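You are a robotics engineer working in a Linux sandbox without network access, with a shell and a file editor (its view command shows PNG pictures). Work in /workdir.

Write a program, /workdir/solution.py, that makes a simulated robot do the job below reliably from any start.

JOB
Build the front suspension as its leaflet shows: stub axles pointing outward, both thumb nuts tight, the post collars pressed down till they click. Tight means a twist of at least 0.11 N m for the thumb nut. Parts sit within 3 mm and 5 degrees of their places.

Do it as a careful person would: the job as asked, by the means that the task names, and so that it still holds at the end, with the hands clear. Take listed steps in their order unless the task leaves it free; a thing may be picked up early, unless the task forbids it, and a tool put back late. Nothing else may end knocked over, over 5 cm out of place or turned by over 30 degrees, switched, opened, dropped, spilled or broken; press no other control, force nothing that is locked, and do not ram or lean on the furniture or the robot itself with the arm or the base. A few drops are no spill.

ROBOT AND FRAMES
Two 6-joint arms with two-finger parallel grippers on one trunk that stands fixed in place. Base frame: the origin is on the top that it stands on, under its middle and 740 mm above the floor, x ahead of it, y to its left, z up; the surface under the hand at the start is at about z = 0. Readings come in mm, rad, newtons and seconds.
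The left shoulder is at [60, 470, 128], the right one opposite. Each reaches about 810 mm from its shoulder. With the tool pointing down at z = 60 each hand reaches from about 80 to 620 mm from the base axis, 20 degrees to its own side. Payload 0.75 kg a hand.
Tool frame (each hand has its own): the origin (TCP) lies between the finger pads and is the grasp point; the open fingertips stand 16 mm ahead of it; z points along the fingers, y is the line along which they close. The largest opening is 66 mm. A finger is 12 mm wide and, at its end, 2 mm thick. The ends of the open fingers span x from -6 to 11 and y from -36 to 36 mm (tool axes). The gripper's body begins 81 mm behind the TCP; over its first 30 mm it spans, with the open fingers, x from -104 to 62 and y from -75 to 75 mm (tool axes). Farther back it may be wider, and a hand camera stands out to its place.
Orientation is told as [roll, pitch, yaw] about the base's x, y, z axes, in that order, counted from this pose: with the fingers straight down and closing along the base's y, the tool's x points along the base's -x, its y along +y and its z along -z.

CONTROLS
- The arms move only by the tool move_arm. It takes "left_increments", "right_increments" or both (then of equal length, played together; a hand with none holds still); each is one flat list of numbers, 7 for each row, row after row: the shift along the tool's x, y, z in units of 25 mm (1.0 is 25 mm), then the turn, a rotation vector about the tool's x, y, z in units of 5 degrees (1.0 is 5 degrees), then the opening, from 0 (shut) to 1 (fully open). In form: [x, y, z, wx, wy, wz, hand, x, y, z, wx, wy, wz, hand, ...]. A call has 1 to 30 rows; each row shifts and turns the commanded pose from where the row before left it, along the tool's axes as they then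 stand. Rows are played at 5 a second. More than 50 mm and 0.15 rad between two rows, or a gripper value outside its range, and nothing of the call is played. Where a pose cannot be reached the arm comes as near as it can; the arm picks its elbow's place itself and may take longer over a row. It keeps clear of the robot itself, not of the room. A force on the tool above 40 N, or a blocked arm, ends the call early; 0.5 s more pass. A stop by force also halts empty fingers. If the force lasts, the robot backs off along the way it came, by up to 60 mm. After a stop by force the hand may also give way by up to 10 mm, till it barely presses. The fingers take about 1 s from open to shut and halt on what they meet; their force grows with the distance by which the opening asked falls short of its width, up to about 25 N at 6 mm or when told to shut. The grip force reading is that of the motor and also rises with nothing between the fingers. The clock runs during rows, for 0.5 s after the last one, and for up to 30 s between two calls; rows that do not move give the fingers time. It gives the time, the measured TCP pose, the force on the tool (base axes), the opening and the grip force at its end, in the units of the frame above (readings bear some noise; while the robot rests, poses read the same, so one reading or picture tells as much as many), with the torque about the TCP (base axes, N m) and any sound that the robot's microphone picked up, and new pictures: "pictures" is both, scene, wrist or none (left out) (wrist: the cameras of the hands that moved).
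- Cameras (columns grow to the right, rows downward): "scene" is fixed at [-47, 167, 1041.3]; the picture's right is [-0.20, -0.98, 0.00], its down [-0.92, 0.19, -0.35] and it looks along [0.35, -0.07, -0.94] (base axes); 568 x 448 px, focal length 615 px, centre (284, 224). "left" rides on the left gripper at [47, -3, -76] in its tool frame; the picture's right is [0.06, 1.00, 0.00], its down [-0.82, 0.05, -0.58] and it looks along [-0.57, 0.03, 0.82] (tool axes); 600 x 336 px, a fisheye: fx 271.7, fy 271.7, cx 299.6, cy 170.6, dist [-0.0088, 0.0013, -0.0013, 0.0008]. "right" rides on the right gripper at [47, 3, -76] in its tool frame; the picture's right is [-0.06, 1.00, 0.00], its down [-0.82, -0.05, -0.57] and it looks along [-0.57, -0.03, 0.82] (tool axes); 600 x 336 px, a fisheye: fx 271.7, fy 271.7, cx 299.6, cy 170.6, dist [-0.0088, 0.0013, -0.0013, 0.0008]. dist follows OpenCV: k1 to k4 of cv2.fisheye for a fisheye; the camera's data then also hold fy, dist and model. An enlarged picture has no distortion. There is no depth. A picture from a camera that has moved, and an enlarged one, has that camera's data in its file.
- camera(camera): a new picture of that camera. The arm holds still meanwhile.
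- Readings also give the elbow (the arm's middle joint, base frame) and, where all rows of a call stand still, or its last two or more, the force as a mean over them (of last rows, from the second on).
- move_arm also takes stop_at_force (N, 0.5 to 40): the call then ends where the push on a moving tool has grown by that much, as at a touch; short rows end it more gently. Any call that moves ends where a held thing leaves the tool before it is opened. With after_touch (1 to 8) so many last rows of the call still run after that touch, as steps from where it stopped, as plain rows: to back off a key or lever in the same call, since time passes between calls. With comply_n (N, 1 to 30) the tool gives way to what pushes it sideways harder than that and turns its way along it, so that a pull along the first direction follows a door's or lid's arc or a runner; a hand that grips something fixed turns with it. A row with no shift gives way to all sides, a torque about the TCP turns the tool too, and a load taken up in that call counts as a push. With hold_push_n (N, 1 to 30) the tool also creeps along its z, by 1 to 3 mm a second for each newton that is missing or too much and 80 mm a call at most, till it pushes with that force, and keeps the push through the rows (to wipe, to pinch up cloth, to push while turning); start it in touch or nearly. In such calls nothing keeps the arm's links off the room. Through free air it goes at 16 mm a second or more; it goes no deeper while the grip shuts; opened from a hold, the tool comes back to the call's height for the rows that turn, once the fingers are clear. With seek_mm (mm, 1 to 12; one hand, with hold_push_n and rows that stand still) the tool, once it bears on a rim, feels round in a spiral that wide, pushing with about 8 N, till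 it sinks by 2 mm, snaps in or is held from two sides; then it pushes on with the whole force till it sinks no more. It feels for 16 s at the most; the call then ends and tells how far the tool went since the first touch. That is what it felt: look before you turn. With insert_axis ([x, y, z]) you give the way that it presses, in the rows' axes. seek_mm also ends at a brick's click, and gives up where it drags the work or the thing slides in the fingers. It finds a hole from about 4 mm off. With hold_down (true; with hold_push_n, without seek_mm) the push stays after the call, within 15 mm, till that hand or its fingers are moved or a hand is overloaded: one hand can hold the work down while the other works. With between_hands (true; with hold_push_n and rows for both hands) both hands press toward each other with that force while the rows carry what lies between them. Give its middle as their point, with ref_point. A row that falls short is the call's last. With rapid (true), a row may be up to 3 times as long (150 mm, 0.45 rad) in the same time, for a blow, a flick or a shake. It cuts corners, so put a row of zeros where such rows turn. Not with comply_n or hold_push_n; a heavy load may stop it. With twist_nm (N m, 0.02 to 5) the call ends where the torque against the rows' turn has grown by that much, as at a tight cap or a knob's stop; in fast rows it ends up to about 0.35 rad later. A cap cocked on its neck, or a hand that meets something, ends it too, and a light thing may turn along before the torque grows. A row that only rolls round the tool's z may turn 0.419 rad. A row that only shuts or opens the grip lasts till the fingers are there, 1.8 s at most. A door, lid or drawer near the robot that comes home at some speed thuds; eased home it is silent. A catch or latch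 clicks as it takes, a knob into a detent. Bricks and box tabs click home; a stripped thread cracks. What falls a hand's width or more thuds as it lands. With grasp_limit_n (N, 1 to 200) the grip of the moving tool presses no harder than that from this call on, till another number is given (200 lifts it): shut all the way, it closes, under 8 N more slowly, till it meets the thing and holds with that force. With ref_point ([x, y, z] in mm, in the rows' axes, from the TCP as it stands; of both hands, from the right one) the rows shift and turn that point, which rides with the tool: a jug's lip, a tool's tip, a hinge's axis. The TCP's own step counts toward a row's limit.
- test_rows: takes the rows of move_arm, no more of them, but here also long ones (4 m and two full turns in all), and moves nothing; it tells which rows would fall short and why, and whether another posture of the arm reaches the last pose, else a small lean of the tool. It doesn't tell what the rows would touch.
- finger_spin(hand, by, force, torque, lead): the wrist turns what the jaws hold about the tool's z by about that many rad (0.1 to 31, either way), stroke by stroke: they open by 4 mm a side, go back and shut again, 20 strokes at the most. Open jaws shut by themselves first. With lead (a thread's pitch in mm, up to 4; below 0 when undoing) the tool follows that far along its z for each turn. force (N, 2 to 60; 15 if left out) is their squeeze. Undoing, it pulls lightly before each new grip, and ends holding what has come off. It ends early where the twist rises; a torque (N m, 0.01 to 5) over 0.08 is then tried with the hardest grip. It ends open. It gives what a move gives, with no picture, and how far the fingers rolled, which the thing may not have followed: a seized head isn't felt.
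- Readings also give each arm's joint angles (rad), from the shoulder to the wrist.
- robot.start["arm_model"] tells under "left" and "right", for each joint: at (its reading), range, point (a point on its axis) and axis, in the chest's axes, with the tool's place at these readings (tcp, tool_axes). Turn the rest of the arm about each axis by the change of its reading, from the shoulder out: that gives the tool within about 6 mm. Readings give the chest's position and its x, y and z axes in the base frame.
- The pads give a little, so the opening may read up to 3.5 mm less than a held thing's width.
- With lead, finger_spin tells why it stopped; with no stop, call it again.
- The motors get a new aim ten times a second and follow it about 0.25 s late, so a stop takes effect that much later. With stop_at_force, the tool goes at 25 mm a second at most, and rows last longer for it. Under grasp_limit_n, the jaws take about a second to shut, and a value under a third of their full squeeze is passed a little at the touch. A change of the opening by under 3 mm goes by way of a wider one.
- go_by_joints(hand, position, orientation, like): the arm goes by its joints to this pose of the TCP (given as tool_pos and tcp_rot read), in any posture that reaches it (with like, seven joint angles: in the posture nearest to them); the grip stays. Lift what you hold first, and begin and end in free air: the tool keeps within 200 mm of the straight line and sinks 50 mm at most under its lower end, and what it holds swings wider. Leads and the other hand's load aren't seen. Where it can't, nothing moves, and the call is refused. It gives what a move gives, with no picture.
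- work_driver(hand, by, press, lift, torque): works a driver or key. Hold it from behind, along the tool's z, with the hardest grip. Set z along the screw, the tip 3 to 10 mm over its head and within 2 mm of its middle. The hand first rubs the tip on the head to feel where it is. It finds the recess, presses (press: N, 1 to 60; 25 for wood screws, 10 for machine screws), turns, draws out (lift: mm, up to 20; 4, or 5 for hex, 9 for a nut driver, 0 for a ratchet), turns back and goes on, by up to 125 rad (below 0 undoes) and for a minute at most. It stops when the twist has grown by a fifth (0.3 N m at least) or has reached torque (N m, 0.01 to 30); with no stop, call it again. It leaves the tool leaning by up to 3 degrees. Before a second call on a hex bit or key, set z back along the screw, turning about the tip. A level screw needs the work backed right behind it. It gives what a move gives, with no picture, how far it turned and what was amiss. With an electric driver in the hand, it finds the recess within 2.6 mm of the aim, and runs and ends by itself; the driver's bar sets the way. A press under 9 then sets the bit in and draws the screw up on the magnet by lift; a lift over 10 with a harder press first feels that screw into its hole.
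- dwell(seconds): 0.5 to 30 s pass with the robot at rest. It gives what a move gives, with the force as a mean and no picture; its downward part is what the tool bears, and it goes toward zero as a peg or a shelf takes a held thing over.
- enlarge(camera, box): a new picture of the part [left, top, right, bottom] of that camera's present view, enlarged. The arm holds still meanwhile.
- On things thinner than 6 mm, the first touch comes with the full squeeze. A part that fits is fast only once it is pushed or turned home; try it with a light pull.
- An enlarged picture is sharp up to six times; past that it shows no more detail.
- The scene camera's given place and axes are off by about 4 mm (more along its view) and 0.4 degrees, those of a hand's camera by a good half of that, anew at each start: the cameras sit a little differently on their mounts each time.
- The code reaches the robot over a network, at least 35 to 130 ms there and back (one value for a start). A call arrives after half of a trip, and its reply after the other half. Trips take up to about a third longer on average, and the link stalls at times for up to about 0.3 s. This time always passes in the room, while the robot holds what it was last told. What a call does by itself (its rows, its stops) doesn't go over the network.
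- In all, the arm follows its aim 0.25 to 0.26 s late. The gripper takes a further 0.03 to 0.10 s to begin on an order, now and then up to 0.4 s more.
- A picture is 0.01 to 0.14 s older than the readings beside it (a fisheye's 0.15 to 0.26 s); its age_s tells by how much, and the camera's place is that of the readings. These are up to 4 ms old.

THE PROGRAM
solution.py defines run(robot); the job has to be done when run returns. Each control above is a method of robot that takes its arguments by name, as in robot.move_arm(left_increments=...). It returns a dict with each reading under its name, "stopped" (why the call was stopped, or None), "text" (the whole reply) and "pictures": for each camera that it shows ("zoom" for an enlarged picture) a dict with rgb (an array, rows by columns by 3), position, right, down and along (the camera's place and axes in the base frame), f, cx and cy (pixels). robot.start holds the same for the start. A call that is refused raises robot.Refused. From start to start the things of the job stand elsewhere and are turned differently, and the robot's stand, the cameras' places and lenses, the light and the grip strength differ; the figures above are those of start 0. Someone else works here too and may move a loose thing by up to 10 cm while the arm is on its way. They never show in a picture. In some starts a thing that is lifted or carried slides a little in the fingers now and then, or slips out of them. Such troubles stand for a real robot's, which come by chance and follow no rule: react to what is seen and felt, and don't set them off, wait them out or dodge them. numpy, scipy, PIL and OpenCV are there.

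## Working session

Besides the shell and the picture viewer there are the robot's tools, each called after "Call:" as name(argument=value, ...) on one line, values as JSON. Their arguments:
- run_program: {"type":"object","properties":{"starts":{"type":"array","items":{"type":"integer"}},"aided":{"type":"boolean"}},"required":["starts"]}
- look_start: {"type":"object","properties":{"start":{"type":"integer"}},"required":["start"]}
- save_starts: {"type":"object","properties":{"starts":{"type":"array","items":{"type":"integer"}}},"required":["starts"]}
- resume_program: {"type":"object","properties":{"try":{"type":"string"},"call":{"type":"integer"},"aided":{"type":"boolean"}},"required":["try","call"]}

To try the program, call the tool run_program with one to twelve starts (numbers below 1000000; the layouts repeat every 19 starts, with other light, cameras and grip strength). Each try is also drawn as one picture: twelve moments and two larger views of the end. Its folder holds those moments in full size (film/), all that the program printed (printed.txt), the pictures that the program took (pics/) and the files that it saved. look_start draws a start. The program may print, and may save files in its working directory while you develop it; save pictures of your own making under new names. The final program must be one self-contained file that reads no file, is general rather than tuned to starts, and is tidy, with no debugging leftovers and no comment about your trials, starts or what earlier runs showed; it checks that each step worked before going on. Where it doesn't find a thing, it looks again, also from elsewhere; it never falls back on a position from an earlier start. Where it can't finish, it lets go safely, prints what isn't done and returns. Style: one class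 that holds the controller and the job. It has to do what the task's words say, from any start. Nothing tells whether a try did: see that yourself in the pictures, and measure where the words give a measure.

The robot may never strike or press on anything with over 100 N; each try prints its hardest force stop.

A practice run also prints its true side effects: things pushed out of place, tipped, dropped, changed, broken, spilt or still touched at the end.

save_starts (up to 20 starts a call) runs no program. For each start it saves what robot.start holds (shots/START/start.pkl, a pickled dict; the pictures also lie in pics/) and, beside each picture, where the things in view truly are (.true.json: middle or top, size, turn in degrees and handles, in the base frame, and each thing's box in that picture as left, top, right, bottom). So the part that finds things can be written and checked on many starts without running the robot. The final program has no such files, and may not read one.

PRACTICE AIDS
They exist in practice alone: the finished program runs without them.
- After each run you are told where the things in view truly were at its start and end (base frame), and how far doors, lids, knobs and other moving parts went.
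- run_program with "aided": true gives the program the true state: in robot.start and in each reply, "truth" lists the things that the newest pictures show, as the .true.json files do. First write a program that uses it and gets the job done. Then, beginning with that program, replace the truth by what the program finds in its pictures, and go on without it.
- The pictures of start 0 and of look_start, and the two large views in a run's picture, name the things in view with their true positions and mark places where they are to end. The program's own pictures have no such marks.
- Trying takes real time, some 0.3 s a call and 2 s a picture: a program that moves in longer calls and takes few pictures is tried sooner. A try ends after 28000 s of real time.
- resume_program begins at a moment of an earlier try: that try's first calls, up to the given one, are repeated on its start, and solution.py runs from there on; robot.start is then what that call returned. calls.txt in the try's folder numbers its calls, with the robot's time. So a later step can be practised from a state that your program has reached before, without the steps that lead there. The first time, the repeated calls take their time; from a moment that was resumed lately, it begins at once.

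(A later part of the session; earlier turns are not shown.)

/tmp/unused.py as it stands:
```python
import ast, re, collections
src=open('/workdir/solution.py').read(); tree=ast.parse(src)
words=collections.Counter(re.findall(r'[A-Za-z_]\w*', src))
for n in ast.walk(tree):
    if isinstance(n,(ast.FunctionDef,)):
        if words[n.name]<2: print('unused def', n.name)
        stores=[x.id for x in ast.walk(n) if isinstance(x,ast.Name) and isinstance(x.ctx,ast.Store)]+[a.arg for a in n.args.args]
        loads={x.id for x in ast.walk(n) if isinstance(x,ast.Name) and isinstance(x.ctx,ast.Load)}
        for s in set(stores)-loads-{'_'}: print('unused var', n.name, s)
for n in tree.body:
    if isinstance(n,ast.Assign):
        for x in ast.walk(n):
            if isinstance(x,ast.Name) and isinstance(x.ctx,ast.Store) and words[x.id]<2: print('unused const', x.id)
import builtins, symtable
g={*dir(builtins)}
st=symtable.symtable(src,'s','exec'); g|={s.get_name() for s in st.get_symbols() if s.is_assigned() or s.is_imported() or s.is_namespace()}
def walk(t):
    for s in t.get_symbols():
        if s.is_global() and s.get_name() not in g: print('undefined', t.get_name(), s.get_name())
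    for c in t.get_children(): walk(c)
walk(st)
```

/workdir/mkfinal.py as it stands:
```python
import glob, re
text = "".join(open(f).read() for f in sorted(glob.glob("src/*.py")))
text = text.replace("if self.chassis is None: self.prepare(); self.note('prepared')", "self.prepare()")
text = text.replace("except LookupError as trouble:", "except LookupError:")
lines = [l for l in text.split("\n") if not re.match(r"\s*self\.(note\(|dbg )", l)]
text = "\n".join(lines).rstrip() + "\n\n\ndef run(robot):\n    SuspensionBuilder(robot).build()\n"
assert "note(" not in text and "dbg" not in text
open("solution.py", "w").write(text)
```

```bash
cd /workdir && export OMP_NUM_THREADS=1 && python mkfinal.py && python -m py_compile solution.py && rm -rf __pycache__; awk 'length>120' solution.py; python /tmp/unused.py; grep -n -i -E "note\(|dbg|debug|open\(" solution.py; wc solution.py; cat src/h_job.py
```

```text
unused def __init__
unused var split self
unused var load_of self
unused var viewpoint self
unused var heading self
  2033  13102 106703 solution.py
    # ------------------------------------------------------------ picking up and putting down

    def inspect(self, arm, part):
        """Measures a loose part's place in a close picture."""
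        kind = part.kind
        view = self.look(arm, surround(kind, part.place, 8))
        camera = self.camera_of(view)
        guesses = [turned(part.place, Z * rad(yaw), apply(part.place, kind.middle))
                   for yaw in ((0, -7, 7) if kind.likeness else (0,))]
        fit = hunt(view, camera, kind.shape, guesses, STANDING, 9)
        self.note('inspect', kind.name, fit.quality, tint_of(view, kind.shape, fit.place), twist_of(inv(part.place) @ camera @ fit.place) * [1, 1, 1, 57, 57, 57])
        familiar = looks_like(kind, tint_of(view, kind.shape, fit.place))
        if fit.quality < (0.7 if familiar else 1.0) * kind.clarity:
            raise LookupError(f"the {kind.name} is not where it was")
        part.place = upright(camera @ grounded(camera, fit.place))

    def seize(self, arm, part, hold):
        """Comes straight down on a part and takes it with this hold."""
        tool = part.place @ hold.tool
        arm.opening = (hold.width + hold.slack) / OPEN
        there = not self.guide(arm, shifted(tool, hold.clear), speed=15, rest=2)
        if there:
            self.steer(arm, shifted(tool, hold.clear), TIPS[None], 0.8, 1.5, tries=3)
            there = not self.guide(arm, tool, speed=6, rest=2, free=False) and \
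                (self.steer(arm, tool, TIPS[None], 0.8, 0.7, tries=3, free=False)
                 or self.steer(arm, tool, TIPS[None], 2.0, 2.0, tries=4, free=False))
        if there:
            self.set_opening(arm, 0)
        self.note('grasp', arm.width, twist_of(inv(tool) @ true_tool(arm, arm.q)) * [1, 1, 1, 57, 57, 57], self.reply[arm.side + '_gripper_force'])
        if not there or not -3.5 < arm.width - hold.width < 1.5:
            part.failures.append(tool)
            raise LookupError(f"the fingers have not closed on the {part.kind.name}")
        arm.grip = shifted(inv(hold.tool), (apply(inv(true_tool(arm, arm.q)) @ tool, TIPS) - TIPS) * [1, 0, 1])
        arm.held = part

    def take(self, part, move):
        """Grips a part on the table as planned; tells whether it still lay near enough to its place for that."""
        arm, hold = move.arm, move.hold
        part.place = move.tool @ inv(hold.tool)
        self.travel(arm, self.raised(arm, reach(arm, move.tool), part.kind.height + 35)[-1], rest=3,
                    width=min(OPEN, hold.width + 30))
        self.inspect(arm, part)
        before, move.tool = move.tool, part.place @ hold.tool
        if norm((move.tool - before)[:3, 3]) <= 4:
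            self.seize(arm, part, hold)
        return arm.held is part

    def lift(self, move):
        """Lifts the gripped part past whatever overhangs it and tells whether it is held well."""
        arm = move.arm
        points = apply(arm.held.place, arm.held.kind.shape.cloud[::2])
        if self.ways_out(points, ())[0][0] > 0.5:
            way = self.open_way(self.ways_out(points), move.tool, arm.width, self.clutter())
            self.note('aside', way, self.ways_out(points, ())[0][0])
            if way:
                self.step_aside(arm, move.tool, way[1])
                move.tool = shifted(move.tool, way[1] * [1, 1, 0])
        self.glide(arm, self.raised(arm, arm.q, 25), speed=12, rest=3)
        self.sight_grip(arm)
        return apply(arm.grip @ move.hold.tool, TIPS)[2] < TIPS[2] + 2.8 and not has_pivoted(arm, move.hold)

    def sight_grip(self, arm):
        """Measures how the part sits in the fingers, where it may have slid or pivoted.

        No pivot is sought for a spring, whose turns look much like a tilted rim.
        """
        kind, back = arm.held.kind, inv(true_mount(arm))
        view = self.look(arm, surround(kind, true_tool(arm, arm.q) @ arm.grip, 8))
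        to_tool, fits = adjoint(pose(-TIPS) @ arm.grip), []
        for pivot, x, z in product([0] if kind is SPRING else PIVOTS, (0, -4, 4), (0, 3, 6)):
            prior = to_tool.T @ spread(1.5, 0.4, 0.8, 1.0, 5 if pivot else 2.5, 1.0) @ to_tool
            guess = turned(shifted(arm.grip, (x, 0, z)), Y * pivot, PINCH)
            fits.append(refine(view, kind.shape, back @ guess, prior, view.fingers, (20, 12, 7, 5, 4)))
        fit = max(fits, key=lambda fit: fit.quality * (1.25 if fit is fits[0] else 1))
        self.note('grip', kind.name, fit.quality, fit.count, to_tool @ twist_of(inv(back @ arm.grip) @ fit.place) * [1, 1, 1, 57, 57, 57], arm.width, fits[0].quality, max(f.quality for f in fits[1:]))
        arm.grip = inv(back) @ fit.place

    def let_go(self, arm, height, slack=SLACK):
        """Takes the push off the part, opens the fingers a little and lifts them straight off it to this height."""
        arm.held = None
        self.ease(arm)
        self.set_opening(arm, arm.width + slack)
        self.glide(arm, self.raised(arm, arm.q, height), speed=12, rest=3)

    def put_down(self, arm, place):
        """Sets the held part down on the table at this place."""
        part = arm.held
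        self.travel(arm, self.raised(arm, reach(arm, place @ inv(arm.grip), strict=False), 15)[-1], rest=2)
        self.sight_grip(arm)
        for push in (1, 3):
            self.guide(arm, shifted(place, -Z * push) @ inv(arm.grip), speed=5, rest=2, free=False)
            if (true_tool(arm, arm.q) @ arm.grip)[2, 3] < place[2, 3] + 1.5:
                break
        part.place = upright(true_tool(arm, arm.q) @ arm.grip)
        self.note('put', (true_tool(arm, arm.q) @ arm.grip)[:3, 3])
        self.let_go(arm, apply(place, part.kind.shape.corners)[:, 2].max() + 15)

    def lay_down(self, move, tool):
        """Sets the held part down under about this pose of the tool: flat, if the hand can lean as far as need be."""
        arm, place = move.arm, tool @ move.arm.grip
        flat = self.strain(arm, move.hold, upright(place) @ inv(arm.grip), Z * 15, self.clutter()) < np.inf
        self.put_down(arm, upright(place) if flat else shifted(place, -Z * lowest([(arm.held.kind.shape, place)])))

    # ------------------------------------------------------------ fitting

    def in_the_way(self, view, drift, skip=None):
        """The fingers, what they hold and the fitted parts, in the camera's frame."""
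        arm, back = view.arm, inv(self.camera_of(view)) @ drift
        return view.fingers + self.load_of(arm, inv(true_mount(arm))) + \
            [(part.kind.shape, back @ part.place) for part in self.parts if part.fitted and part is not skip]

    def sight_drift(self, arm, step):
        """The shift of the work against this arm's readings, as a picture from here shows it."""
        seat = self.seat_of(step)
        view = self.look(arm, np.r_[apply(self.chassis, CHASSIS.corners), apply(seat, step.kind.shape.corners)])
        camera = self.camera_of(view)
        fit = refine(view, CHASSIS, inv(camera) @ self.chassis, spread(.6, .6, .5, .2, .2, .25),
                     self.in_the_way(view, np.eye(4)), (10, 6, 4, 4))
        drift = camera @ fit.place @ inv(self.chassis)
        self.note('chassis', fit.quality, fit.count, twist_of(inv(self.chassis) @ camera @ fit.place) * [1, 1, 1, 57, 57, 57])
        if step.base:
            base = step.base.part
            fit = refine(view, base.kind.shape, inv(camera) @ drift @ base.place, spread(.3, .3, .3, .4, .4, 1),
                         self.in_the_way(view, drift, base), (10, 6, 4, 4))
            self.note('base', fit.quality, fit.count, twist_of(inv(drift @ base.place) @ camera @ fit.place) * [1, 1, 1, 57, 57, 57])
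            base.place = inv(drift) @ camera @ fit.place
        return drift

    def sink(self, arm, place, push):
        """Leads the held part to so far under this place; gives how high its holes then stand over theirs."""
        self.guide(arm, shifted(place, -Z * push) @ inv(arm.grip), speed=3, rest=2, free=False)
        holes = arm.held.kind.shape.holes
        self.note('sink', push, (apply(true_tool(arm, arm.q) @ arm.grip, holes) - apply(place, holes)).ravel(), self.reply.get(arm.side + '_mean force'))
        return (apply(true_tool(arm, arm.q) @ arm.grip, holes) - apply(place, holes))[:, 2].mean()

    def engage(self, arm, hold, place):
        """Brings the holes over the pins' tips, where the part has this place; tells whether they went on."""
        holes = arm.held.kind.shape.holes
        for offset in [(0, 0), (0, 0), *circle(1.1, count=6), *circle(2.2, count=8)]:
            goal = shifted(place, [*offset, 0])
            self.guide(arm, shifted(goal, Z * 8) @ inv(arm.grip), speed=8, rest=2)
            self.sight_grip(arm)
            if has_pivoted(arm, hold):
                break
            self.guide(arm, shifted(goal, Z * 3) @ inv(arm.grip), speed=8, rest=2)
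            self.steer(arm, shifted(goal, Z * 2.5) @ inv(arm.grip), apply(arm.grip, holes), 0.4, 1.2, tries=4)
            self.note('engage', offset[0], offset[1], (apply(true_tool(arm, arm.q) @ arm.grip, holes) - apply(goal, holes)).ravel())
            height = self.sink(arm, goal, 5)
            if -3.5 < height < -1.6:
                height = self.sink(arm, goal, 8)
            if height < -3.5:
                return True
        return False

    def lower(self, arm, place):
        """Lowers the held part along its pins, pushing harder till it is down; a collar has to click."""
        kind = arm.held.kind
        for push in (0 if kind is SPRING else 2, 5, 9, 14):
            height = self.sink(arm, place, push)
            if self.latched if kind is COLLAR else height < 1.5:
                return

    def sight_fitted(self, arm, part, place, drift, heights, yaws=(0,)):
        """Where a part stands on its pins, near this place raised and turned by so much; None if it is not there."""
        kind = part.kind
        outlines = [surround(kind, place @ pose(yaw=rad(yaw)), 10 if yaw == 0 else 0) for yaw in yaws]
        view = self.look(arm, np.vstack([*outlines, place[:3, 3] + Z * max(heights) / 2]))
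        camera, others = self.camera_of(view), self.in_the_way(view, drift, part)
        reach_px = int(2 * view.f / norm(camera[:3, 3] - place[:3, 3]))
        fits = []
        for height, yaw in product(heights, yaws):
            guess = inv(camera) @ place @ pose(Z * height, yaw=rad(yaw))
            fits += [refine(view, kind.shape, start, spread(.5, .5, 2, 1, 1, 3), others, (10, 6, 4, 4), anchor=guess)
                     for start in (guess, slide(view, kind.shape, guess, others, reach_px)[1])]
        fit = max(fits, key=lambda fit: fit.quality * (1 + 0.2 * (norm((camera @ fit.place - place)[:3, 3]) < 2.5)))
        self.note('check', kind.name, fit.quality, fit.count, twist_of(inv(place) @ camera @ fit.place) * [1, 1, 1, 57, 57, 57], np.array([f.quality for f in fits[:2]]), max(f.quality for f in fits[4:] or fits))
        return camera @ fit.place if fit.quality > 0.55 * kind.clarity else None

    def mount(self, arm, step, hold):
        """Threads the part in the hand on to its pins, lowers it and sees that it has stayed in its seat."""
        part, clutter = arm.held, with_columns(self.clutter())
        kind, seat = part.kind, self.seat_of(step)
        spin = min(turns_of(kind, 10),
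                   key=lambda spin: self.strain(arm, hold, seat @ spin @ hold.tool, Z * (step.entry + 6), clutter))
        tool = seat @ spin @ inv(arm.grip)
        hover = reach(arm, shifted(tool, Z * (step.entry + 12) - 10 * unit(tool[:3, 0] * [1, 1, 0])))
        if hover is None:
            hover = reach(arm, shifted(tool, Z * (step.entry + 9)), strict=False)
        self.travel(arm, hover, rest=3)
        drift = self.sight_drift(arm, step)
        seat = drift @ self.seat_of(step) @ spin
        rest = shifted(seat, Z * THREAD * (kind is NUT))
        self.latched = False
        with suppress(LookupError):  # a part that slips out here may have fallen on to its pins
            if not self.engage(arm, hold, shifted(seat, Z * step.entry)):
                return
            self.lower(arm, rest)
        for _ in range(4):
            self.let_go(arm, seat[2, 3] + step.entry + 8, hold.slack + 1)
            part.place = self.sight_fitted(arm, part, rest, drift, np.arange(0, step.entry, 4))
            if part.place is None:
                raise LookupError(f"the {kind.name} is not on its pins")
            miss = twist_of(inv(rest) @ part.place)
            if (self.latched or kind is not COLLAR) and miss[2] < 3:
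                part.place, part.fitted, step.part = self.seat_of(step) @ spin, True, part
                return
            self.seize(arm, part, hold)
            self.lower(arm, rest)
        self.let_go(arm, seat[2, 3] + step.entry + 8, hold.slack + 1)
        raise RuntimeError(f"the {kind.name} does not go down to its seat")

    def plan_swing(self, part, goal):
        """The easiest way to take a steering block by a lever and to turn it to the goal."""
        clutter = with_columns(self.clutter(skip=part))
        moves = list(self.picks_of(part, part.kind.levers, LEANS[:4], clutter))
        for move in moves:
            move.cost += self.strain(move.arm, move.hold, goal @ move.hold.tool, move.hold.clear, clutter)
        return min(moves, key=lambda move: move.cost / 2 + (move.arm is not self.active))

    def swing(self, move, part, seat, yaw):
        """Turns a steering block on its pin from this yaw toward its seat; gives the yaw that is left."""
        arm, left = move.arm, yaw - np.clip(yaw, -SWING, SWING)
        part.place = seat @ pose(yaw=yaw)
        with suppress(LookupError):
            self.seize(arm, part, move.hold)
            for yaw in np.linspace(yaw, left, int(abs(yaw - left) / rad(15)) + 2)[1:]:
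                self.steer(arm, seat @ pose(yaw=yaw) @ inv(arm.grip), TIPS[None], 0.5, 1.0, tries=3, free=False)
        self.let_go(arm, 85)
        return yaw

    def square_up(self, step):
        """Sees that a steering block points its stub axle outward; else turns it there."""
        part, yaw = step.part, 0.0
        for _ in range(9):
            part.place = self.seat_of(step) @ pose(yaw=yaw)
            move = self.plan_swing(part, part.place @ pose(yaw=-np.clip(yaw, -SWING, SWING)))
            if move.cost == np.inf:
                break
            arm = move.arm
            self.activate(arm)
            self.travel(arm, self.raised(arm, reach(arm, move.tool), 85)[-1], rest=3, width=40)
            drift = self.sight_drift(arm, step)
            seat = drift @ self.seat_of(step)
            place = self.sight_fitted(arm, part, seat, drift, [0], range(-180, 180, 6))
            if place is None:
                part.failures.append(move.tool)
                continue
            expected, yaw = yaw, yaw_of(inv(seat) @ place)
            if abs(yaw) < rad(2.5):
                part.place = self.seat_of(step)
                return
            if abs(yaw - expected) < rad(18):
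                yaw = self.swing(move, part, seat, yaw)
        self.left_undone.append(f"the {part.kind.name} may not point outward")

    # ------------------------------------------------------------ tightening a nut

    def nut_hold(self, arm, seat):
        """The least lean, and the joint angles, with which a hand can begin a stroke on a nut."""
        for lean in np.arange(0, 9, 1.5):
            tool = hand_pose((0, 0, 0), self.heading(arm, seat[:3, 3]), -rad(lean))
            q = reach(arm, shifted(tool, apply(seat, Z * 8) - apply(tool, PINCH)))
            if q is not None:
                return lean + max(0, 0.8 - q[2]), np.r_[q[:5], -arm.sense * STROKE]
        return np.inf, None

    def stroke(self, arm, tool, sweep, pace, torque, press=0.0):
        """Pinches a nut, turns it, lets go and rolls back; tells whether the twist has reached the torque."""
        if not (self.steer(arm, tool, PINCH[None], 1.0, 1.5, tries=2) or self.steer(arm, tool, PINCH[None], 2.0, 2.0)):
            self.note('off', apply(inv(self.dbg) @ true_tool(arm, arm.q), PINCH))
            return False
        self.set_opening(arm, 0)
        if arm.width < 10:
            raise LookupError("the thumb nut is not on its screw")
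        tool, axes, points = chain(arm, arm.q)
        easy = np.r_[(arm.q - arm.band.mean(0))[:2], arm.command[2:5]]
        self.note('pinch', apply(inv(self.dbg) @ true_tool(arm, arm.q), PINCH), arm.width, self.reply[arm.side + '_gripper_force'])
        self.play(arm, [np.r_[easy - press * rates(axes, points, tool[:3, 3])[2, :5], arm.command[5]]] * 2)
        reached = self.roll(arm, sweep - STROKE, pace, twist_nm=torque)
        self.play(arm, [np.r_[easy, arm.q[5]]] * 2)
        self.note('stroke', apply(inv(self.dbg) @ true_tool(arm, arm.q), PINCH), arm.sense * arm.q[5] + STROKE, arm.width, torque, reached)
        self.set_opening(arm, 28)
        self.roll(arm, -STROKE, 0.4)
        return reached

    def screw_down(self, arm, seat):
        """Runs a nut down with long strokes and tightens it with short ones; tells whether they found it tight."""
        tool = true_tool(arm, self.nut_hold(arm, seat)[1])
        self.dbg = seat
        self.guide(arm, shifted(tool, Z * 14), speed=8, rest=2)
        self.guide(arm, tool, speed=5, rest=2, free=False)
        if not any(self.stroke(arm, tool, 2 * STROKE, 0.14, SNUG, PRESS) for _ in range(14)):
            return False
        proofs = 0
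        for torque in [FIRM] * 8 + [TIGHT] * 5:
            proofs += self.stroke(arm, tool @ pose(-1.5 * X), 0.5, 0.04, torque)
            if proofs == 4:
                break
        return proofs > 0

    def tighten(self, step):
        """Screws a nut down till it is tight and a picture shows it in its seat."""
        arm = min(self.arms, key=lambda arm: self.nut_hold(arm, self.seat_of(step))[0] + 0.2 * (arm is not self.active))
        q = self.nut_hold(arm, self.seat_of(step))[1]
        self.activate(arm)
        for _ in range(3 * (q is not None)):
            self.travel(arm, (self.raised(arm, q, step.seat[2, 3] + 24) or [q])[-1], rest=3, width=28)
            drift = self.sight_drift(arm, step)
            seat = drift @ self.seat_of(step)
            self.note('tighten', arm.side, self.nut_hold(arm, seat)[0])
            tight = self.screw_down(arm, seat)
            self.glide(arm, self.raised(arm, arm.q, seat[2, 3] + step.entry + 8), speed=12, rest=3)
            place = self.sight_fitted(arm, step.part, seat, drift, (0, 2, 4, 6))
            if tight and place is not None and place[2, 3] < seat[2, 3] + 1.6:
                return
        self.left_undone.append("a thumb nut may not be tight")

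    # ------------------------------------------------------------ the job

    def bring(self, part, move, step):
        """Takes a part to its stop or its seat, or back if it sits badly; looks for it again if it gets lost."""
        self.note('plan', part.kind.name, part.place[:3, 3], move.arm.side, move.cost, np.degrees(tilt_of(move.tool @ pose(rotation=DOWN))), None if move.stop is None else move.stop[:2, 3])
        self.activate(move.arm)
        taken = False
        try:
            taken = self.take(part, move)
            secure = taken and self.lift(move)
            if secure and move.stop is None:
                self.mount(move.arm, step, move.hold)
            if move.arm.held:
                self.lay_down(move, move.stop if secure and move.stop is not None else move.tool)
            if part.fitted and part.kind is NUT:
                self.tighten(step)
        except LookupError as trouble:
            spot = true_tool(self.active, self.active.q)[:3, 3]
            self.note('LOST', repr(trouble), spot)
            part.place, part.fitted, step.part = None, False, None
            self.let_go(self.active, 110)
            if not taken and len(part.failures) < 3:
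                self.survey([part.kind], spot)
            if part.place is None:
                self.recover(part, step, spot)

    def next_move(self, step):
        """The loose part for this step that is easiest to bring, and its first move."""
        seat = self.seat_of(step)[:3, 3]
        for part in sorted((part for part in self.loose() if part.kind is step.kind),
                           key=lambda part: norm(part.place[:3, 3] - seat)):
            if move := self.plan(part, step):
                return part, move
        return None, None

    def clear_way(self, step):
        """Moves aside the parts that the assembly would hem in before their turn."""
        for part in self.parts:
            if part.place is not None and not part.fitted and not part.clear:
                move = self.plan_clearing(part)
                part.clear = move is None
                if move:
                    self.note('clearing')
                    self.bring(part, move, step)

    def do(self, step):
        """Brings a part to this step's seat; where none can be picked, searches the table anew."""
        self.clear_way(step)
        for _ in range(16):
            part, move = self.next_move(step)
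            if move is None:
                for part in self.loose():
                    part.place = None
                self.survey([step.kind])
                part, move = self.next_move(step)
            if move is None:
                part = next(part for part in self.parts if part.kind is step.kind and not part.fitted)
                self.recover(part, step, (self.chassis if part.place is None else part.place)[:3, 3])
            else:
                self.bring(part, move, step)
            if step.part:
                return
        raise RuntimeError(f"the {step.kind.name} could not be brought to its seat")

    def prepare(self):
        """Finds the chassis, the leaflet and the parts, and learns the errors of both arms."""
        for arm in self.arms:
            self.anchor(arm)
        self.find_chassis()
        for index, arm in enumerate(self.arms):
            self.calibrate(arm)
            self.sight_leaflet(arm, index)
        self.survey(KINDS)

    def assemble(self):
        """Takes the leaflet's steps; squares a steering block once its spring is on, and again at the end."""
        blocks = [step for step in self.steps if step.kind.levers]
        for step in self.steps:
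            if step.part is None:
                self.note('step')
                self.do(step)
                if step.kind is SPRING:
                    self.square_up(next(block for block in blocks if block.base is step.base))
        for block in blocks:
            self.square_up(block)

    def withdraw(self):
        """Lays down what a hand still holds and takes both arms out of the way."""
        for arm in self.arms:
            self.anchor(arm)
            with suppress(LookupError, self.robot.Refused):
                if arm.held:
                    self.put_down(arm, upright(arm.held.place))
            arm.held = None
            with suppress(self.robot.Refused):
                self.park(arm)

    def build(self):
        """Does the job; whatever stops it, the hands let go and what is left is told."""
        try:
            if self.chassis is None: self.prepare(); self.note('prepared')
            self.assemble()
        except Exception as trouble:
            self.left_undone.append(str(trouble))
        self.withdraw()
        if missing := [step.kind.name for step in self.steps if step.part is None]:
            self.left_undone.append("still to be fitted: " + ", ".join(missing))
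        print("Not done: " + "; ".join(self.left_undone) if self.left_undone else "The front suspension is built.")
```

```bash
cd /workdir && cat src/d_arm.py; cat /tmp/t6.py; cat mock.py | head -80
```

```text
# ---------------------------------------------------------------- an arm's geometry

JOINTS = [0, 1, 3, 4, 5, 6]
STRETCHED = rad(26)
PITCHES = rad([-45, -30, -15, 0, 15, 30, 45])
ERROR_SIGMA = np.r_[rad([0.9, 0.2, 0.15, 2.5, 2.5, 2.5]), [2.0] * 3, rad([0.18] * 3), [2.2] * 3, rad([0.25] * 2)]
ERRORS = len(ERROR_SIGMA)
UNKNOWN_SIGMA = np.r_[ERROR_SIGMA, ERROR_SIGMA, 100, 100, 1]


def tool_pose(reply, side):
    return pose(reply[side + "_tool_pos"], Rotation.from_euler("xyz", reply[side + "_tcp_rot"]).as_matrix() @ DOWN)


def arm_of(start, side):
    """An arm as its model tells it. Its error holds joint offsets and shifts of the camera and the foot."""
    model, picture = start["arm_model"][side], start["pictures"][side]
    chest = np.array(start["chest position"])
    home = pose(chest + model["tcp"], Rotation.from_matrix(np.array(model["tool_axes"]).T).as_matrix())
    facing = Rotation.from_matrix(np.array([picture[name] for name in ("right", "down", "along")]).T).as_matrix()
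    zero = np.array(model["at"])[JOINTS]
    limits = np.array(model["range"])[JOINTS] + [0.04, -0.04]
    limits[2, 0] = STRETCHED
    sense = np.sign(home[:3, 2] @ model["axis"][-1])
    axes = np.vstack([unit(np.array(model["axis"])[JOINTS[:5]]), sense * home[:3, 2]])
    points = np.vstack([np.array(model["point"])[JOINTS[:5]] + chest, home[:3, 3]])
    return Record(side=side, sense=sense, zero=zero, home=home, limits=limits, axes=axes, points=points,
                  error=np.zeros(ERRORS), mount=inv(tool_pose(start, side)) @ pose(picture["position"], facing),
                  lens=(picture["f"], np.array([picture["cx"], picture["cy"]]), picture["rgb"].shape[1::-1]),
                  q=zero.copy(), command=zero.copy(), aim=home, opening=1.0, width=OPEN, held=None, grip=None,
                  band=np.array([[-2, 4, 0, -2, -2, -3], [2, 32, 18, 3, 2, 3]]) / 1000)


def chain(arm, q):
    """The tool's pose, and each joint's axis and a point on it."""
    rotation, shift = np.eye(3), np.zeros(3)
    axes, points = np.empty((6, 3)), np.empty((6, 3))
    for k in range(6):
        axes[k], points[k] = rotation @ arm.axes[k], rotation @ arm.points[k] + shift
        rotation = rotation @ turn(arm.axes[k] * (q[k] - arm.zero[k]))
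        shift = points[k] - rotation @ arm.points[k]
    return pose(shift, rotation) @ arm.home, axes, points


def rates(axes, points, at):
    """The shift of a point and the turn for a unit step of each joint."""
    lever = at - points
    return np.vstack([(axes[:, [1, 2, 0]] * lever[:, [2, 0, 1]] - axes[:, [2, 0, 1]] * lever[:, [1, 2, 0]]).T, axes.T])


def miss_of(goal, now):
    return np.concatenate([goal[:3, 3] - now[:3, 3], turn_of(goal[:3, :3] @ now[:3, :3].T)])


def solve(arm, goal, q):
    """The joint angles near q at which the model gives this pose; None if there are none."""
    for _ in range(25):
        tool, axes, points = chain(arm, q)
        step = np.linalg.solve(rates(axes, points, tool[:3, 3]), miss_of(goal, tool))
        q = q + step * min(1.0, 0.5 / (np.abs(step).max() + 1e-12))
        if np.abs(step).max() < 1e-4:
            return q
    return None


def true_foot(arm):
    return shifted(turned(np.eye(4), np.r_[arm.error[15:], 0], arm.points[1]), arm.error[12:15])


def true_tool(arm, q):
    return true_foot(arm) @ chain(arm, q + arm.error[:6])[0]


def true_mount(arm):
    return arm.mount @ twist(arm.error[6:12])


def reach(arm, goal, near=None, strict=True):
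    """The joint readings at which the tool truly has this pose; None where it is out of reach."""
    goal = inv(true_foot(arm)) @ goal
    wrist = goal[:3, 3] - 200 * goal[:3, 2] - arm.points[1]
    if strict and (norm(wrist) > 604 or norm(wrist[:2]) < 130):
        return None
    if near is None:
        waist, elbow = arm.sense * np.arctan2(wrist[1], wrist[0]), 2 * np.arccos(min(norm(wrist) / 606, 1)) + 0.2
        shoulder = np.arctan2(norm(wrist[:2]), wrist[2]) - elbow / 2 - 0.1
        roll = wrap(waist - arm.sense * (yaw_of(goal) + np.pi))
        near = np.array([waist, shoulder, elbow, 0, np.pi - shoulder - elbow, roll])
    q = solve(arm, goal, near)
    if q is None:
        return None if strict else near
    q = wrap(q - arm.error[:6])
    inside = ((q > arm.limits[:, 0]) & (q < arm.limits[:, 1])).all() and q[4] > 0.25
    return q if not strict or inside and elbow_room(q) > 0 else None


def elbow_room(q):
    """How far the upper arm's back stays within the side of the arm's foot, where a wall may stand."""
    back = 20 * np.cos(q[1]) - 320 * np.sin(q[1])
    return FOOT_RADIUS - 3 - back * np.sin(q[0]) - 45 * abs(np.cos(q[0]))


def camera_rates(arm, q):
    """The camera's true pose, and its twist in the base frame for a unit of each of the arm's errors."""
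    tool, axes, points = chain(arm, q + arm.error[:6])
    camera = true_foot(arm) @ tool @ true_mount(arm)
    joints = adjoint(true_foot(arm)) @ rates(axes, points, np.zeros(3))
    return camera, np.hstack([joints, adjoint(camera), adjoint(pose(arm.points[1]))[:, :5]])


def hand_pose(position, yaw, pitch=0.0, roll=0.0):
    """A tool pointing down, turned about the vertical, then about its own y and x."""
    return pose(position, turn(Z * yaw) @ DOWN @ turn(Y * pitch) @ turn(X * roll))


def holds_of(kind, grasps, lean):
    """The ways to hold a part with the tool leaning by so many degrees about the line along which it closes."""
    for rank, way in enumerate(grasps):
        for flip, pitch in product((0, 180)[:1 + (kind.likeness == 360)], rad(sorted({lean, -lean}))):
            tool = hand_pose((0, 0, 0), rad(way.across - 90 + flip), pitch)
            tool = shifted(tool, way.spot + Z * 6 * abs(np.sin(pitch)) - apply(tool, TIPS))
            yield Record(kind=kind, tool=tool, width=way.width, slack=way.slack, cost=2 * rank,
                         clear=Z * (min(kind.height, 36) - way.spot[2] + 4))


def has_pivoted(arm, hold):
    """Whether the held part has turned between the finger pads too far to go on to its pins."""
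    return abs(turn_of(arm.grip @ hold.tool)[1]) > rad(8)


def pinches_of(kind, place):
    """The ways to pinch one of a part's solids between two opposite sides, however the part lies."""
    axes = np.r_[[Z], np.c_[circle(1, count=20)[:10], np.zeros(10)]]
    for axis, side, pitch, (index, solid) in product(axes @ place[:3, :3].T, (1, -1), PITCHES, kind.shape.blocking):
        size = solid.high - solid.low
        if abs(axis[2]) > 0.6 or size.min() < 4.5 or size.max() < 10:
            continue
        down = unit(axis[2] * axis - Z)
        rotation = place[:3, :3].T @ np.c_[np.cross(side * axis, down), side * axis, down] @ turn(Y * pitch)
        facing = np.r_[solid.first, solid.second] @ rotation[:, 1]
        if min((facing > 0.98).mean(), (facing < -0.98).mean()) < 0.028:
            continue
        x, y, z = (solid.point @ rotation).T
        for share, deep in product((0.5, 0.2, 0.8)[:3 if np.ptp(x) > 25 else 1], (5, 7, 11, 14)):
            middle = x.min() + share * np.ptp(x)
            column = np.abs(x - middle) < 5
            tips = z[column].min(initial=np.inf) + deep
            pad, finger = y[column & (z < tips - 2)], y[(np.abs(x - middle) < 7 + 0.3 * (tips - z)) & (z < tips + 3)]
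            if len(pad) and 4.5 < np.ptp(pad) < 56 and np.ptp(finger) < np.ptp(pad) + 2.5 and tips < z.max() + 2:
                tool = pose(rotation=rotation) @ pose([middle, (pad.min() + pad.max()) / 2, tips] - TIPS)
                off = norm(apply(tool, TIPS) - kind.shape.middle)
                yield Record(kind=kind, tool=tool, width=np.ptp(pad), slack=8,
                             clear=-(deep + 12) * (place @ tool)[:3, 2], cost=off / 30 + 12 / deep + 8 / np.ptp(pad),
                             rest=kind.shape.point[kind.shape.owner != index])


def layings_of(hold):
    """The tool's attitudes and heights for setting down a part held so, with their cost, the most upright first."""
    layings = []
    for pitch, roll in product(PITCHES[:-1], rad([0, 18, -18, 35, -35])):
        tool = hand_pose((0, 0, 0), 0, pitch, roll)
        tilt = tipped(hold.kind, tool @ inv(hold.tool))
        part = lowest([(hold.kind.shape, tool @ inv(hold.tool))])
        fall = max(0, part - lowest(fingers_at(tool, hold.width + SLACK)) + 1)
        cost = 6 * tilt + 3 * (tilt > rad(25)) + fall / 3 + abs(pitch) + 2 * abs(roll)
        layings.append((cost, shifted(tool, Z * (fall - part))))
    return sorted(layings, key=lambda laying: laying[0])

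import sys; sys.path.insert(0,'/workdir')
from lib import *
import time
START=pickle.load(open('shots/0/start.pkl','rb'))
def builder(run):
    R=load(run); B=SuspensionBuilder(Record(start=START)); B.arms=list(R.arms.values()); B.chassis=R.chassis; B.leaflets=[(LEAFLET if s else LEAFLET_ZONE,p) for s,p in R.leaf]
    B.note=lambda *a:None; return R,B
if __name__=='__main__':
    R,B=builder('runs/036_start132')
    v=R.views[-1]
    for p,(n,pl,f) in zip(B.parts,R.views[100]['parts']): p.place,p.fitted=pl,f
    for s,p in zip(B.steps,B.parts): s.part=p if p.fitted else None
    part=[p for p in B.parts if p.kind is BRACE][0]
    place=[pl for n,pl,f in R.views[101]['parts'] if n=='cross brace'][0]
    print(place[:3,3],np.degrees(yaw_of(place)))
    part.place=None; t=time.time()
    m=B.plan_righting(part,place); print(time.time()-t)
    print(m.arm.side,m.cost,m.hold.width,m.tool[:3,3],np.degrees(tilt_of(m.tool@FLIP)),m.aside)
    F=np.concatenate([apply(p,s.corners) for s,p in fingers_at(m.tool,m.hold.width+8)]); rf=norm(F[:,:2],axis=1); print(F[rf.argmin()],rf.min())
from dr import *
import sys,time
res={**pickle.load(open('tmp/mo0.pkl','rb')),**pickle.load(open('tmp/mo1.pkl','rb'))}
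for n,c in enumerate(sorted(cases(),key=lambda c:c.kind.name)):
    if res.get(c.name) is None or c.name not in sys.argv[1:]: continue
    B=builder(c); place=res[c.name]
    part=next(p for p in B.parts if p.kind is c.kind and p.place is None)
    m=B.plan_righting(part,place); part.place=place
    log=[]
    def play(arm,commands,**o):
        for q in commands:
            arm.command=q; arm.q=q.copy(); t=true_tool(arm,q)
            arm.width=max(arm.opening*OPEN,m.hold.width if arm is m.arm else 0)
        log.append((arm.side[0],len(commands),np.round(t[:3,3]).astype(int).tolist(),round(np.degrees(tilt_of(t@FLIP))),round(arm.width)))
        return ''
    for a in B.arms: a.band=np.zeros((2,6))+[[-1e-5],[1e-5]]
    B.play=play; B.sight_grip=lambda arm:None; B.reply={'left_gripper_force':0,'right_gripper_force':0}
    print(c.name,c.kind.name,B.set_right(part,m)); print(log)
```

```bash
cd /workdir && export OMP_NUM_THREADS=1 && cat lib.py && cat src/g_hold.py
```

```text
import os,glob,pickle,json
os.environ.setdefault('OMP_NUM_THREADS','1')
open('/workdir/tmp/all.py','w').write(_s:=''.join(open(f).read() for f in sorted(glob.glob('/workdir/src/*.py')))); exec(compile(_s,'/workdir/tmp/all.py','exec'))
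from PIL import Image
np.set_printoptions(precision=2,suppress=True,linewidth=220)
def loadpic(f):
    d=json.load(open(f.replace('.png','.json')));d['rgb']=np.array(Image.open(f).convert('RGB'));return d
def load(run):
    d=pickle.load(open(run+'/dump.pkl','rb')); R=Record(**d); R.arms={a['side']:Record(**{'held':None,'sense':np.sign(a['axes'][0,2]),**a}) for a in d['arms']}
    R.files=sorted(glob.glob(run+'/pics/*zoom.png'),key=lambda f:int(os.path.basename(f).split('_')[0])); return R
def getview(R,k):
    p=loadpic(R.files[k]); v=view_of(p); m=R.views[k]; v.rgb=p['rgb']; v.arm=R.arms[m['side']]; v.q=m['q']; v.meta=m
    v.fingers=fingers_at(inv(true_mount(v.arm)),m['width']); v.camera=true_tool(v.arm,v.q)@true_mount(v.arm); return v
def draw(v,items,scale=2):
    im=cv2.resize(v.rgb,None,fx=scale,fy=scale,interpolation=cv2.INTER_CUBIC)
    for k,it in enumerate(items):
        sh,pl=it[:2]; oth=it[2] if len(it)>2 else ()
        seen,px,n,w=trace(v,sh,pl,oth)
        for p,ww in zip((px+0.5)*scale-0.5,w):
            if ww>0.1: cv2.circle(im,(int(round(p[0])),int(round(p[1]))),0 if scale<2 else 1,[(0,255,0),(255,0,255),(0,255,255),(255,255,0)][k%4],-1)
    return im
    # ------------------------------------------------------------ choosing how to hold a part

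    def strain(self, arm, hold, tool, rise, clutter):
        """How awkward it is to come down by the rise to this pose, and to shut and open the fingers there."""
        low = reach(arm, tool)
        high = None if low is None else reach(arm, shifted(tool, rise), low)
        room = -9 if high is None else self.room(tool, hold.width + hold.slack, clutter, fingers_at(tool, hold.width))
        if room < 0.8:
            return np.inf
        lean, margin = tilt_of(tool @ pose(rotation=DOWN)), 2.5 if tool[2, 3] > 38 else 6
        return max(0, margin - room) / 2 + max(0, 0.8 - high[2]) * 4 + max(0, abs(low[5]) - 1.6) + 6 * lean

    def easiest(self, arm, hold, place, rise, clutter, failures=()):
        """The least strain, and the tool's pose, for holding a part so at any of its like turns at this place.

        An attitude that has failed counts as harder, and a pose that has failed twice is given up.
        """
        def cost(tool):
            alike = [failed for failed in failures if norm(turn_of(inv(failed) @ tool)) < 0.3]
            if sum(norm((failed - tool)[:3, 3]) < 12 for failed in alike) > 1:
                return np.inf
            return self.strain(arm, hold, tool, rise, clutter) + hold.cost + 3 * len(alike)
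        tools = [place @ spin @ hold.tool for spin in turns_of(hold.kind, 20)]
        return min(((cost(tool), tool) for tool in tools), key=lambda item: item[0])

    def picks_of(self, part, grasps, leans, clutter):
        """The ways to take a part where it is, each with its arm, hold, tool pose and cost."""
        for lean, arm in product(leans, self.arms):
            for hold in holds_of(part.kind, grasps, lean):
                cost, tool = self.easiest(arm, hold, part.place, hold.clear, clutter, part.failures)
                yield Record(arm=arm, hold=hold, tool=tool, cost=cost, stop=None)

    def plan(self, part, step):
        """The first move of a part toward its seat: a pick, with a stop on the table if it needs another hold."""
        clutter = with_columns(self.clutter(skip=part))
        picks, fits = [], []
        for lean in LEANS:
            for pick in self.picks_of(part, part.kind.grasps, [lean], clutter):
                fit = Record(arm=pick.arm, hold=pick.hold, cost=np.inf)
                if pick.hold.cost == 0 and lean <= 16:
                    fit.cost = self.easiest(fit.arm, fit.hold, self.seat_of(step), Z * (step.entry + 6), clutter)[0]
                picks.append(pick)
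                fits.append(fit)
            pick, fit = min(zip(picks, fits), key=lambda pair: pair[0].cost + 2 * pair[1].cost)
            best = min(fit.cost for fit in fits)
            if pick.cost + 2 * fit.cost < 2.5 + lean / 2:
                break
        if pick.cost + 2 * fit.cost < min(pick.cost for pick in picks) + 2 * best + 6:
            return pick
        picks.sort(key=lambda pick: pick.cost)
        return self.plan_stop(part, clutter, product(picks[:4], [fit for fit in fits if fit.cost < best + 0.5][:3]))

    def freedom(self, spot, clutter):
        """How far round a spot the table is bare."""
        taken = np.r_[clutter[clutter[:, 2] < 8], self.strays]
        return min(norm((taken - spot)[:, :2], axis=1).min(),
                   *(distance(shape, place, spot[None])[0] for shape, place in self.furniture()))

    def plan_stop(self, part, clutter, pairs):
        """Finds a free place on the table where the first hold of one of the pairs can leave a part for the second."""
        kind, best = part.kind, None
        spots = [spot for spot in SPOTS if self.freedom(spot, clutter) > kind.radius + 16]
        for first, second in pairs:
            def stretch(spot):
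                return 20 * norm(spot - part.place[:3, 3]) + \
                    sum(max(abs(norm((spot - arm.points[1])[:2]) - 400), 60) ** 2 for arm in (first.arm, second.arm))
            for spot in sorted(spots, key=stretch)[:60:4] if first.cost < np.inf else []:
                for yaw in rad(np.arange(0, kind.likeness or 1, 30)):
                    place = pose(spot, yaw=yaw) @ pose(-kind.middle)
                    cost, tool = self.easiest(first.arm, first.hold, place, first.hold.clear, clutter)
                    if cost < np.inf:
                        cost += first.cost + self.easiest(second.arm, second.hold, place, second.hold.clear, clutter)[0]
                    if cost < (best.total if best else np.inf):
                        best = Record(**{**vars(first), "stop": tool, "total": cost})
                if best and best.total < 2 * first.cost + second.cost + 1.5:
                    return best
        return best

    def plan_clearing(self, part):
        """A move to a freer place for a part that the assembly would hem in before its turn comes; else None."""
        last = max(k for k, step in enumerate(self.steps) if step.kind is part.kind)
        coming = [apply(self.seat_of(step), step.kind.shape.cloud) for step in self.steps[:last] if step.part is None]
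        if not any(norm((points - part.place[:3, 3])[:, :2], axis=1).min() < 130 for points in coming):
            return None
        now = self.clutter(skip=part)
        now, later = with_columns(now), with_columns(np.concatenate([now, *coming]))
        cost = min(pick.cost for pick in self.picks_of(part, part.kind.grasps, LEANS[:2], later))
        if cost < 2:
            return None
        picks = sorted(self.picks_of(part, part.kind.grasps, LEANS, now), key=lambda pick: pick.cost)
        return self.plan_stop(part, later, zip(picks[:3], picks)) if picks[0].cost + 1.5 < cost else None

    def seat_of(self, step):
        if step.base is None:
            return self.chassis @ step.seat
        return (step.base.part.place if step.base.part else self.seat_of(step.base)) @ step.seat
```

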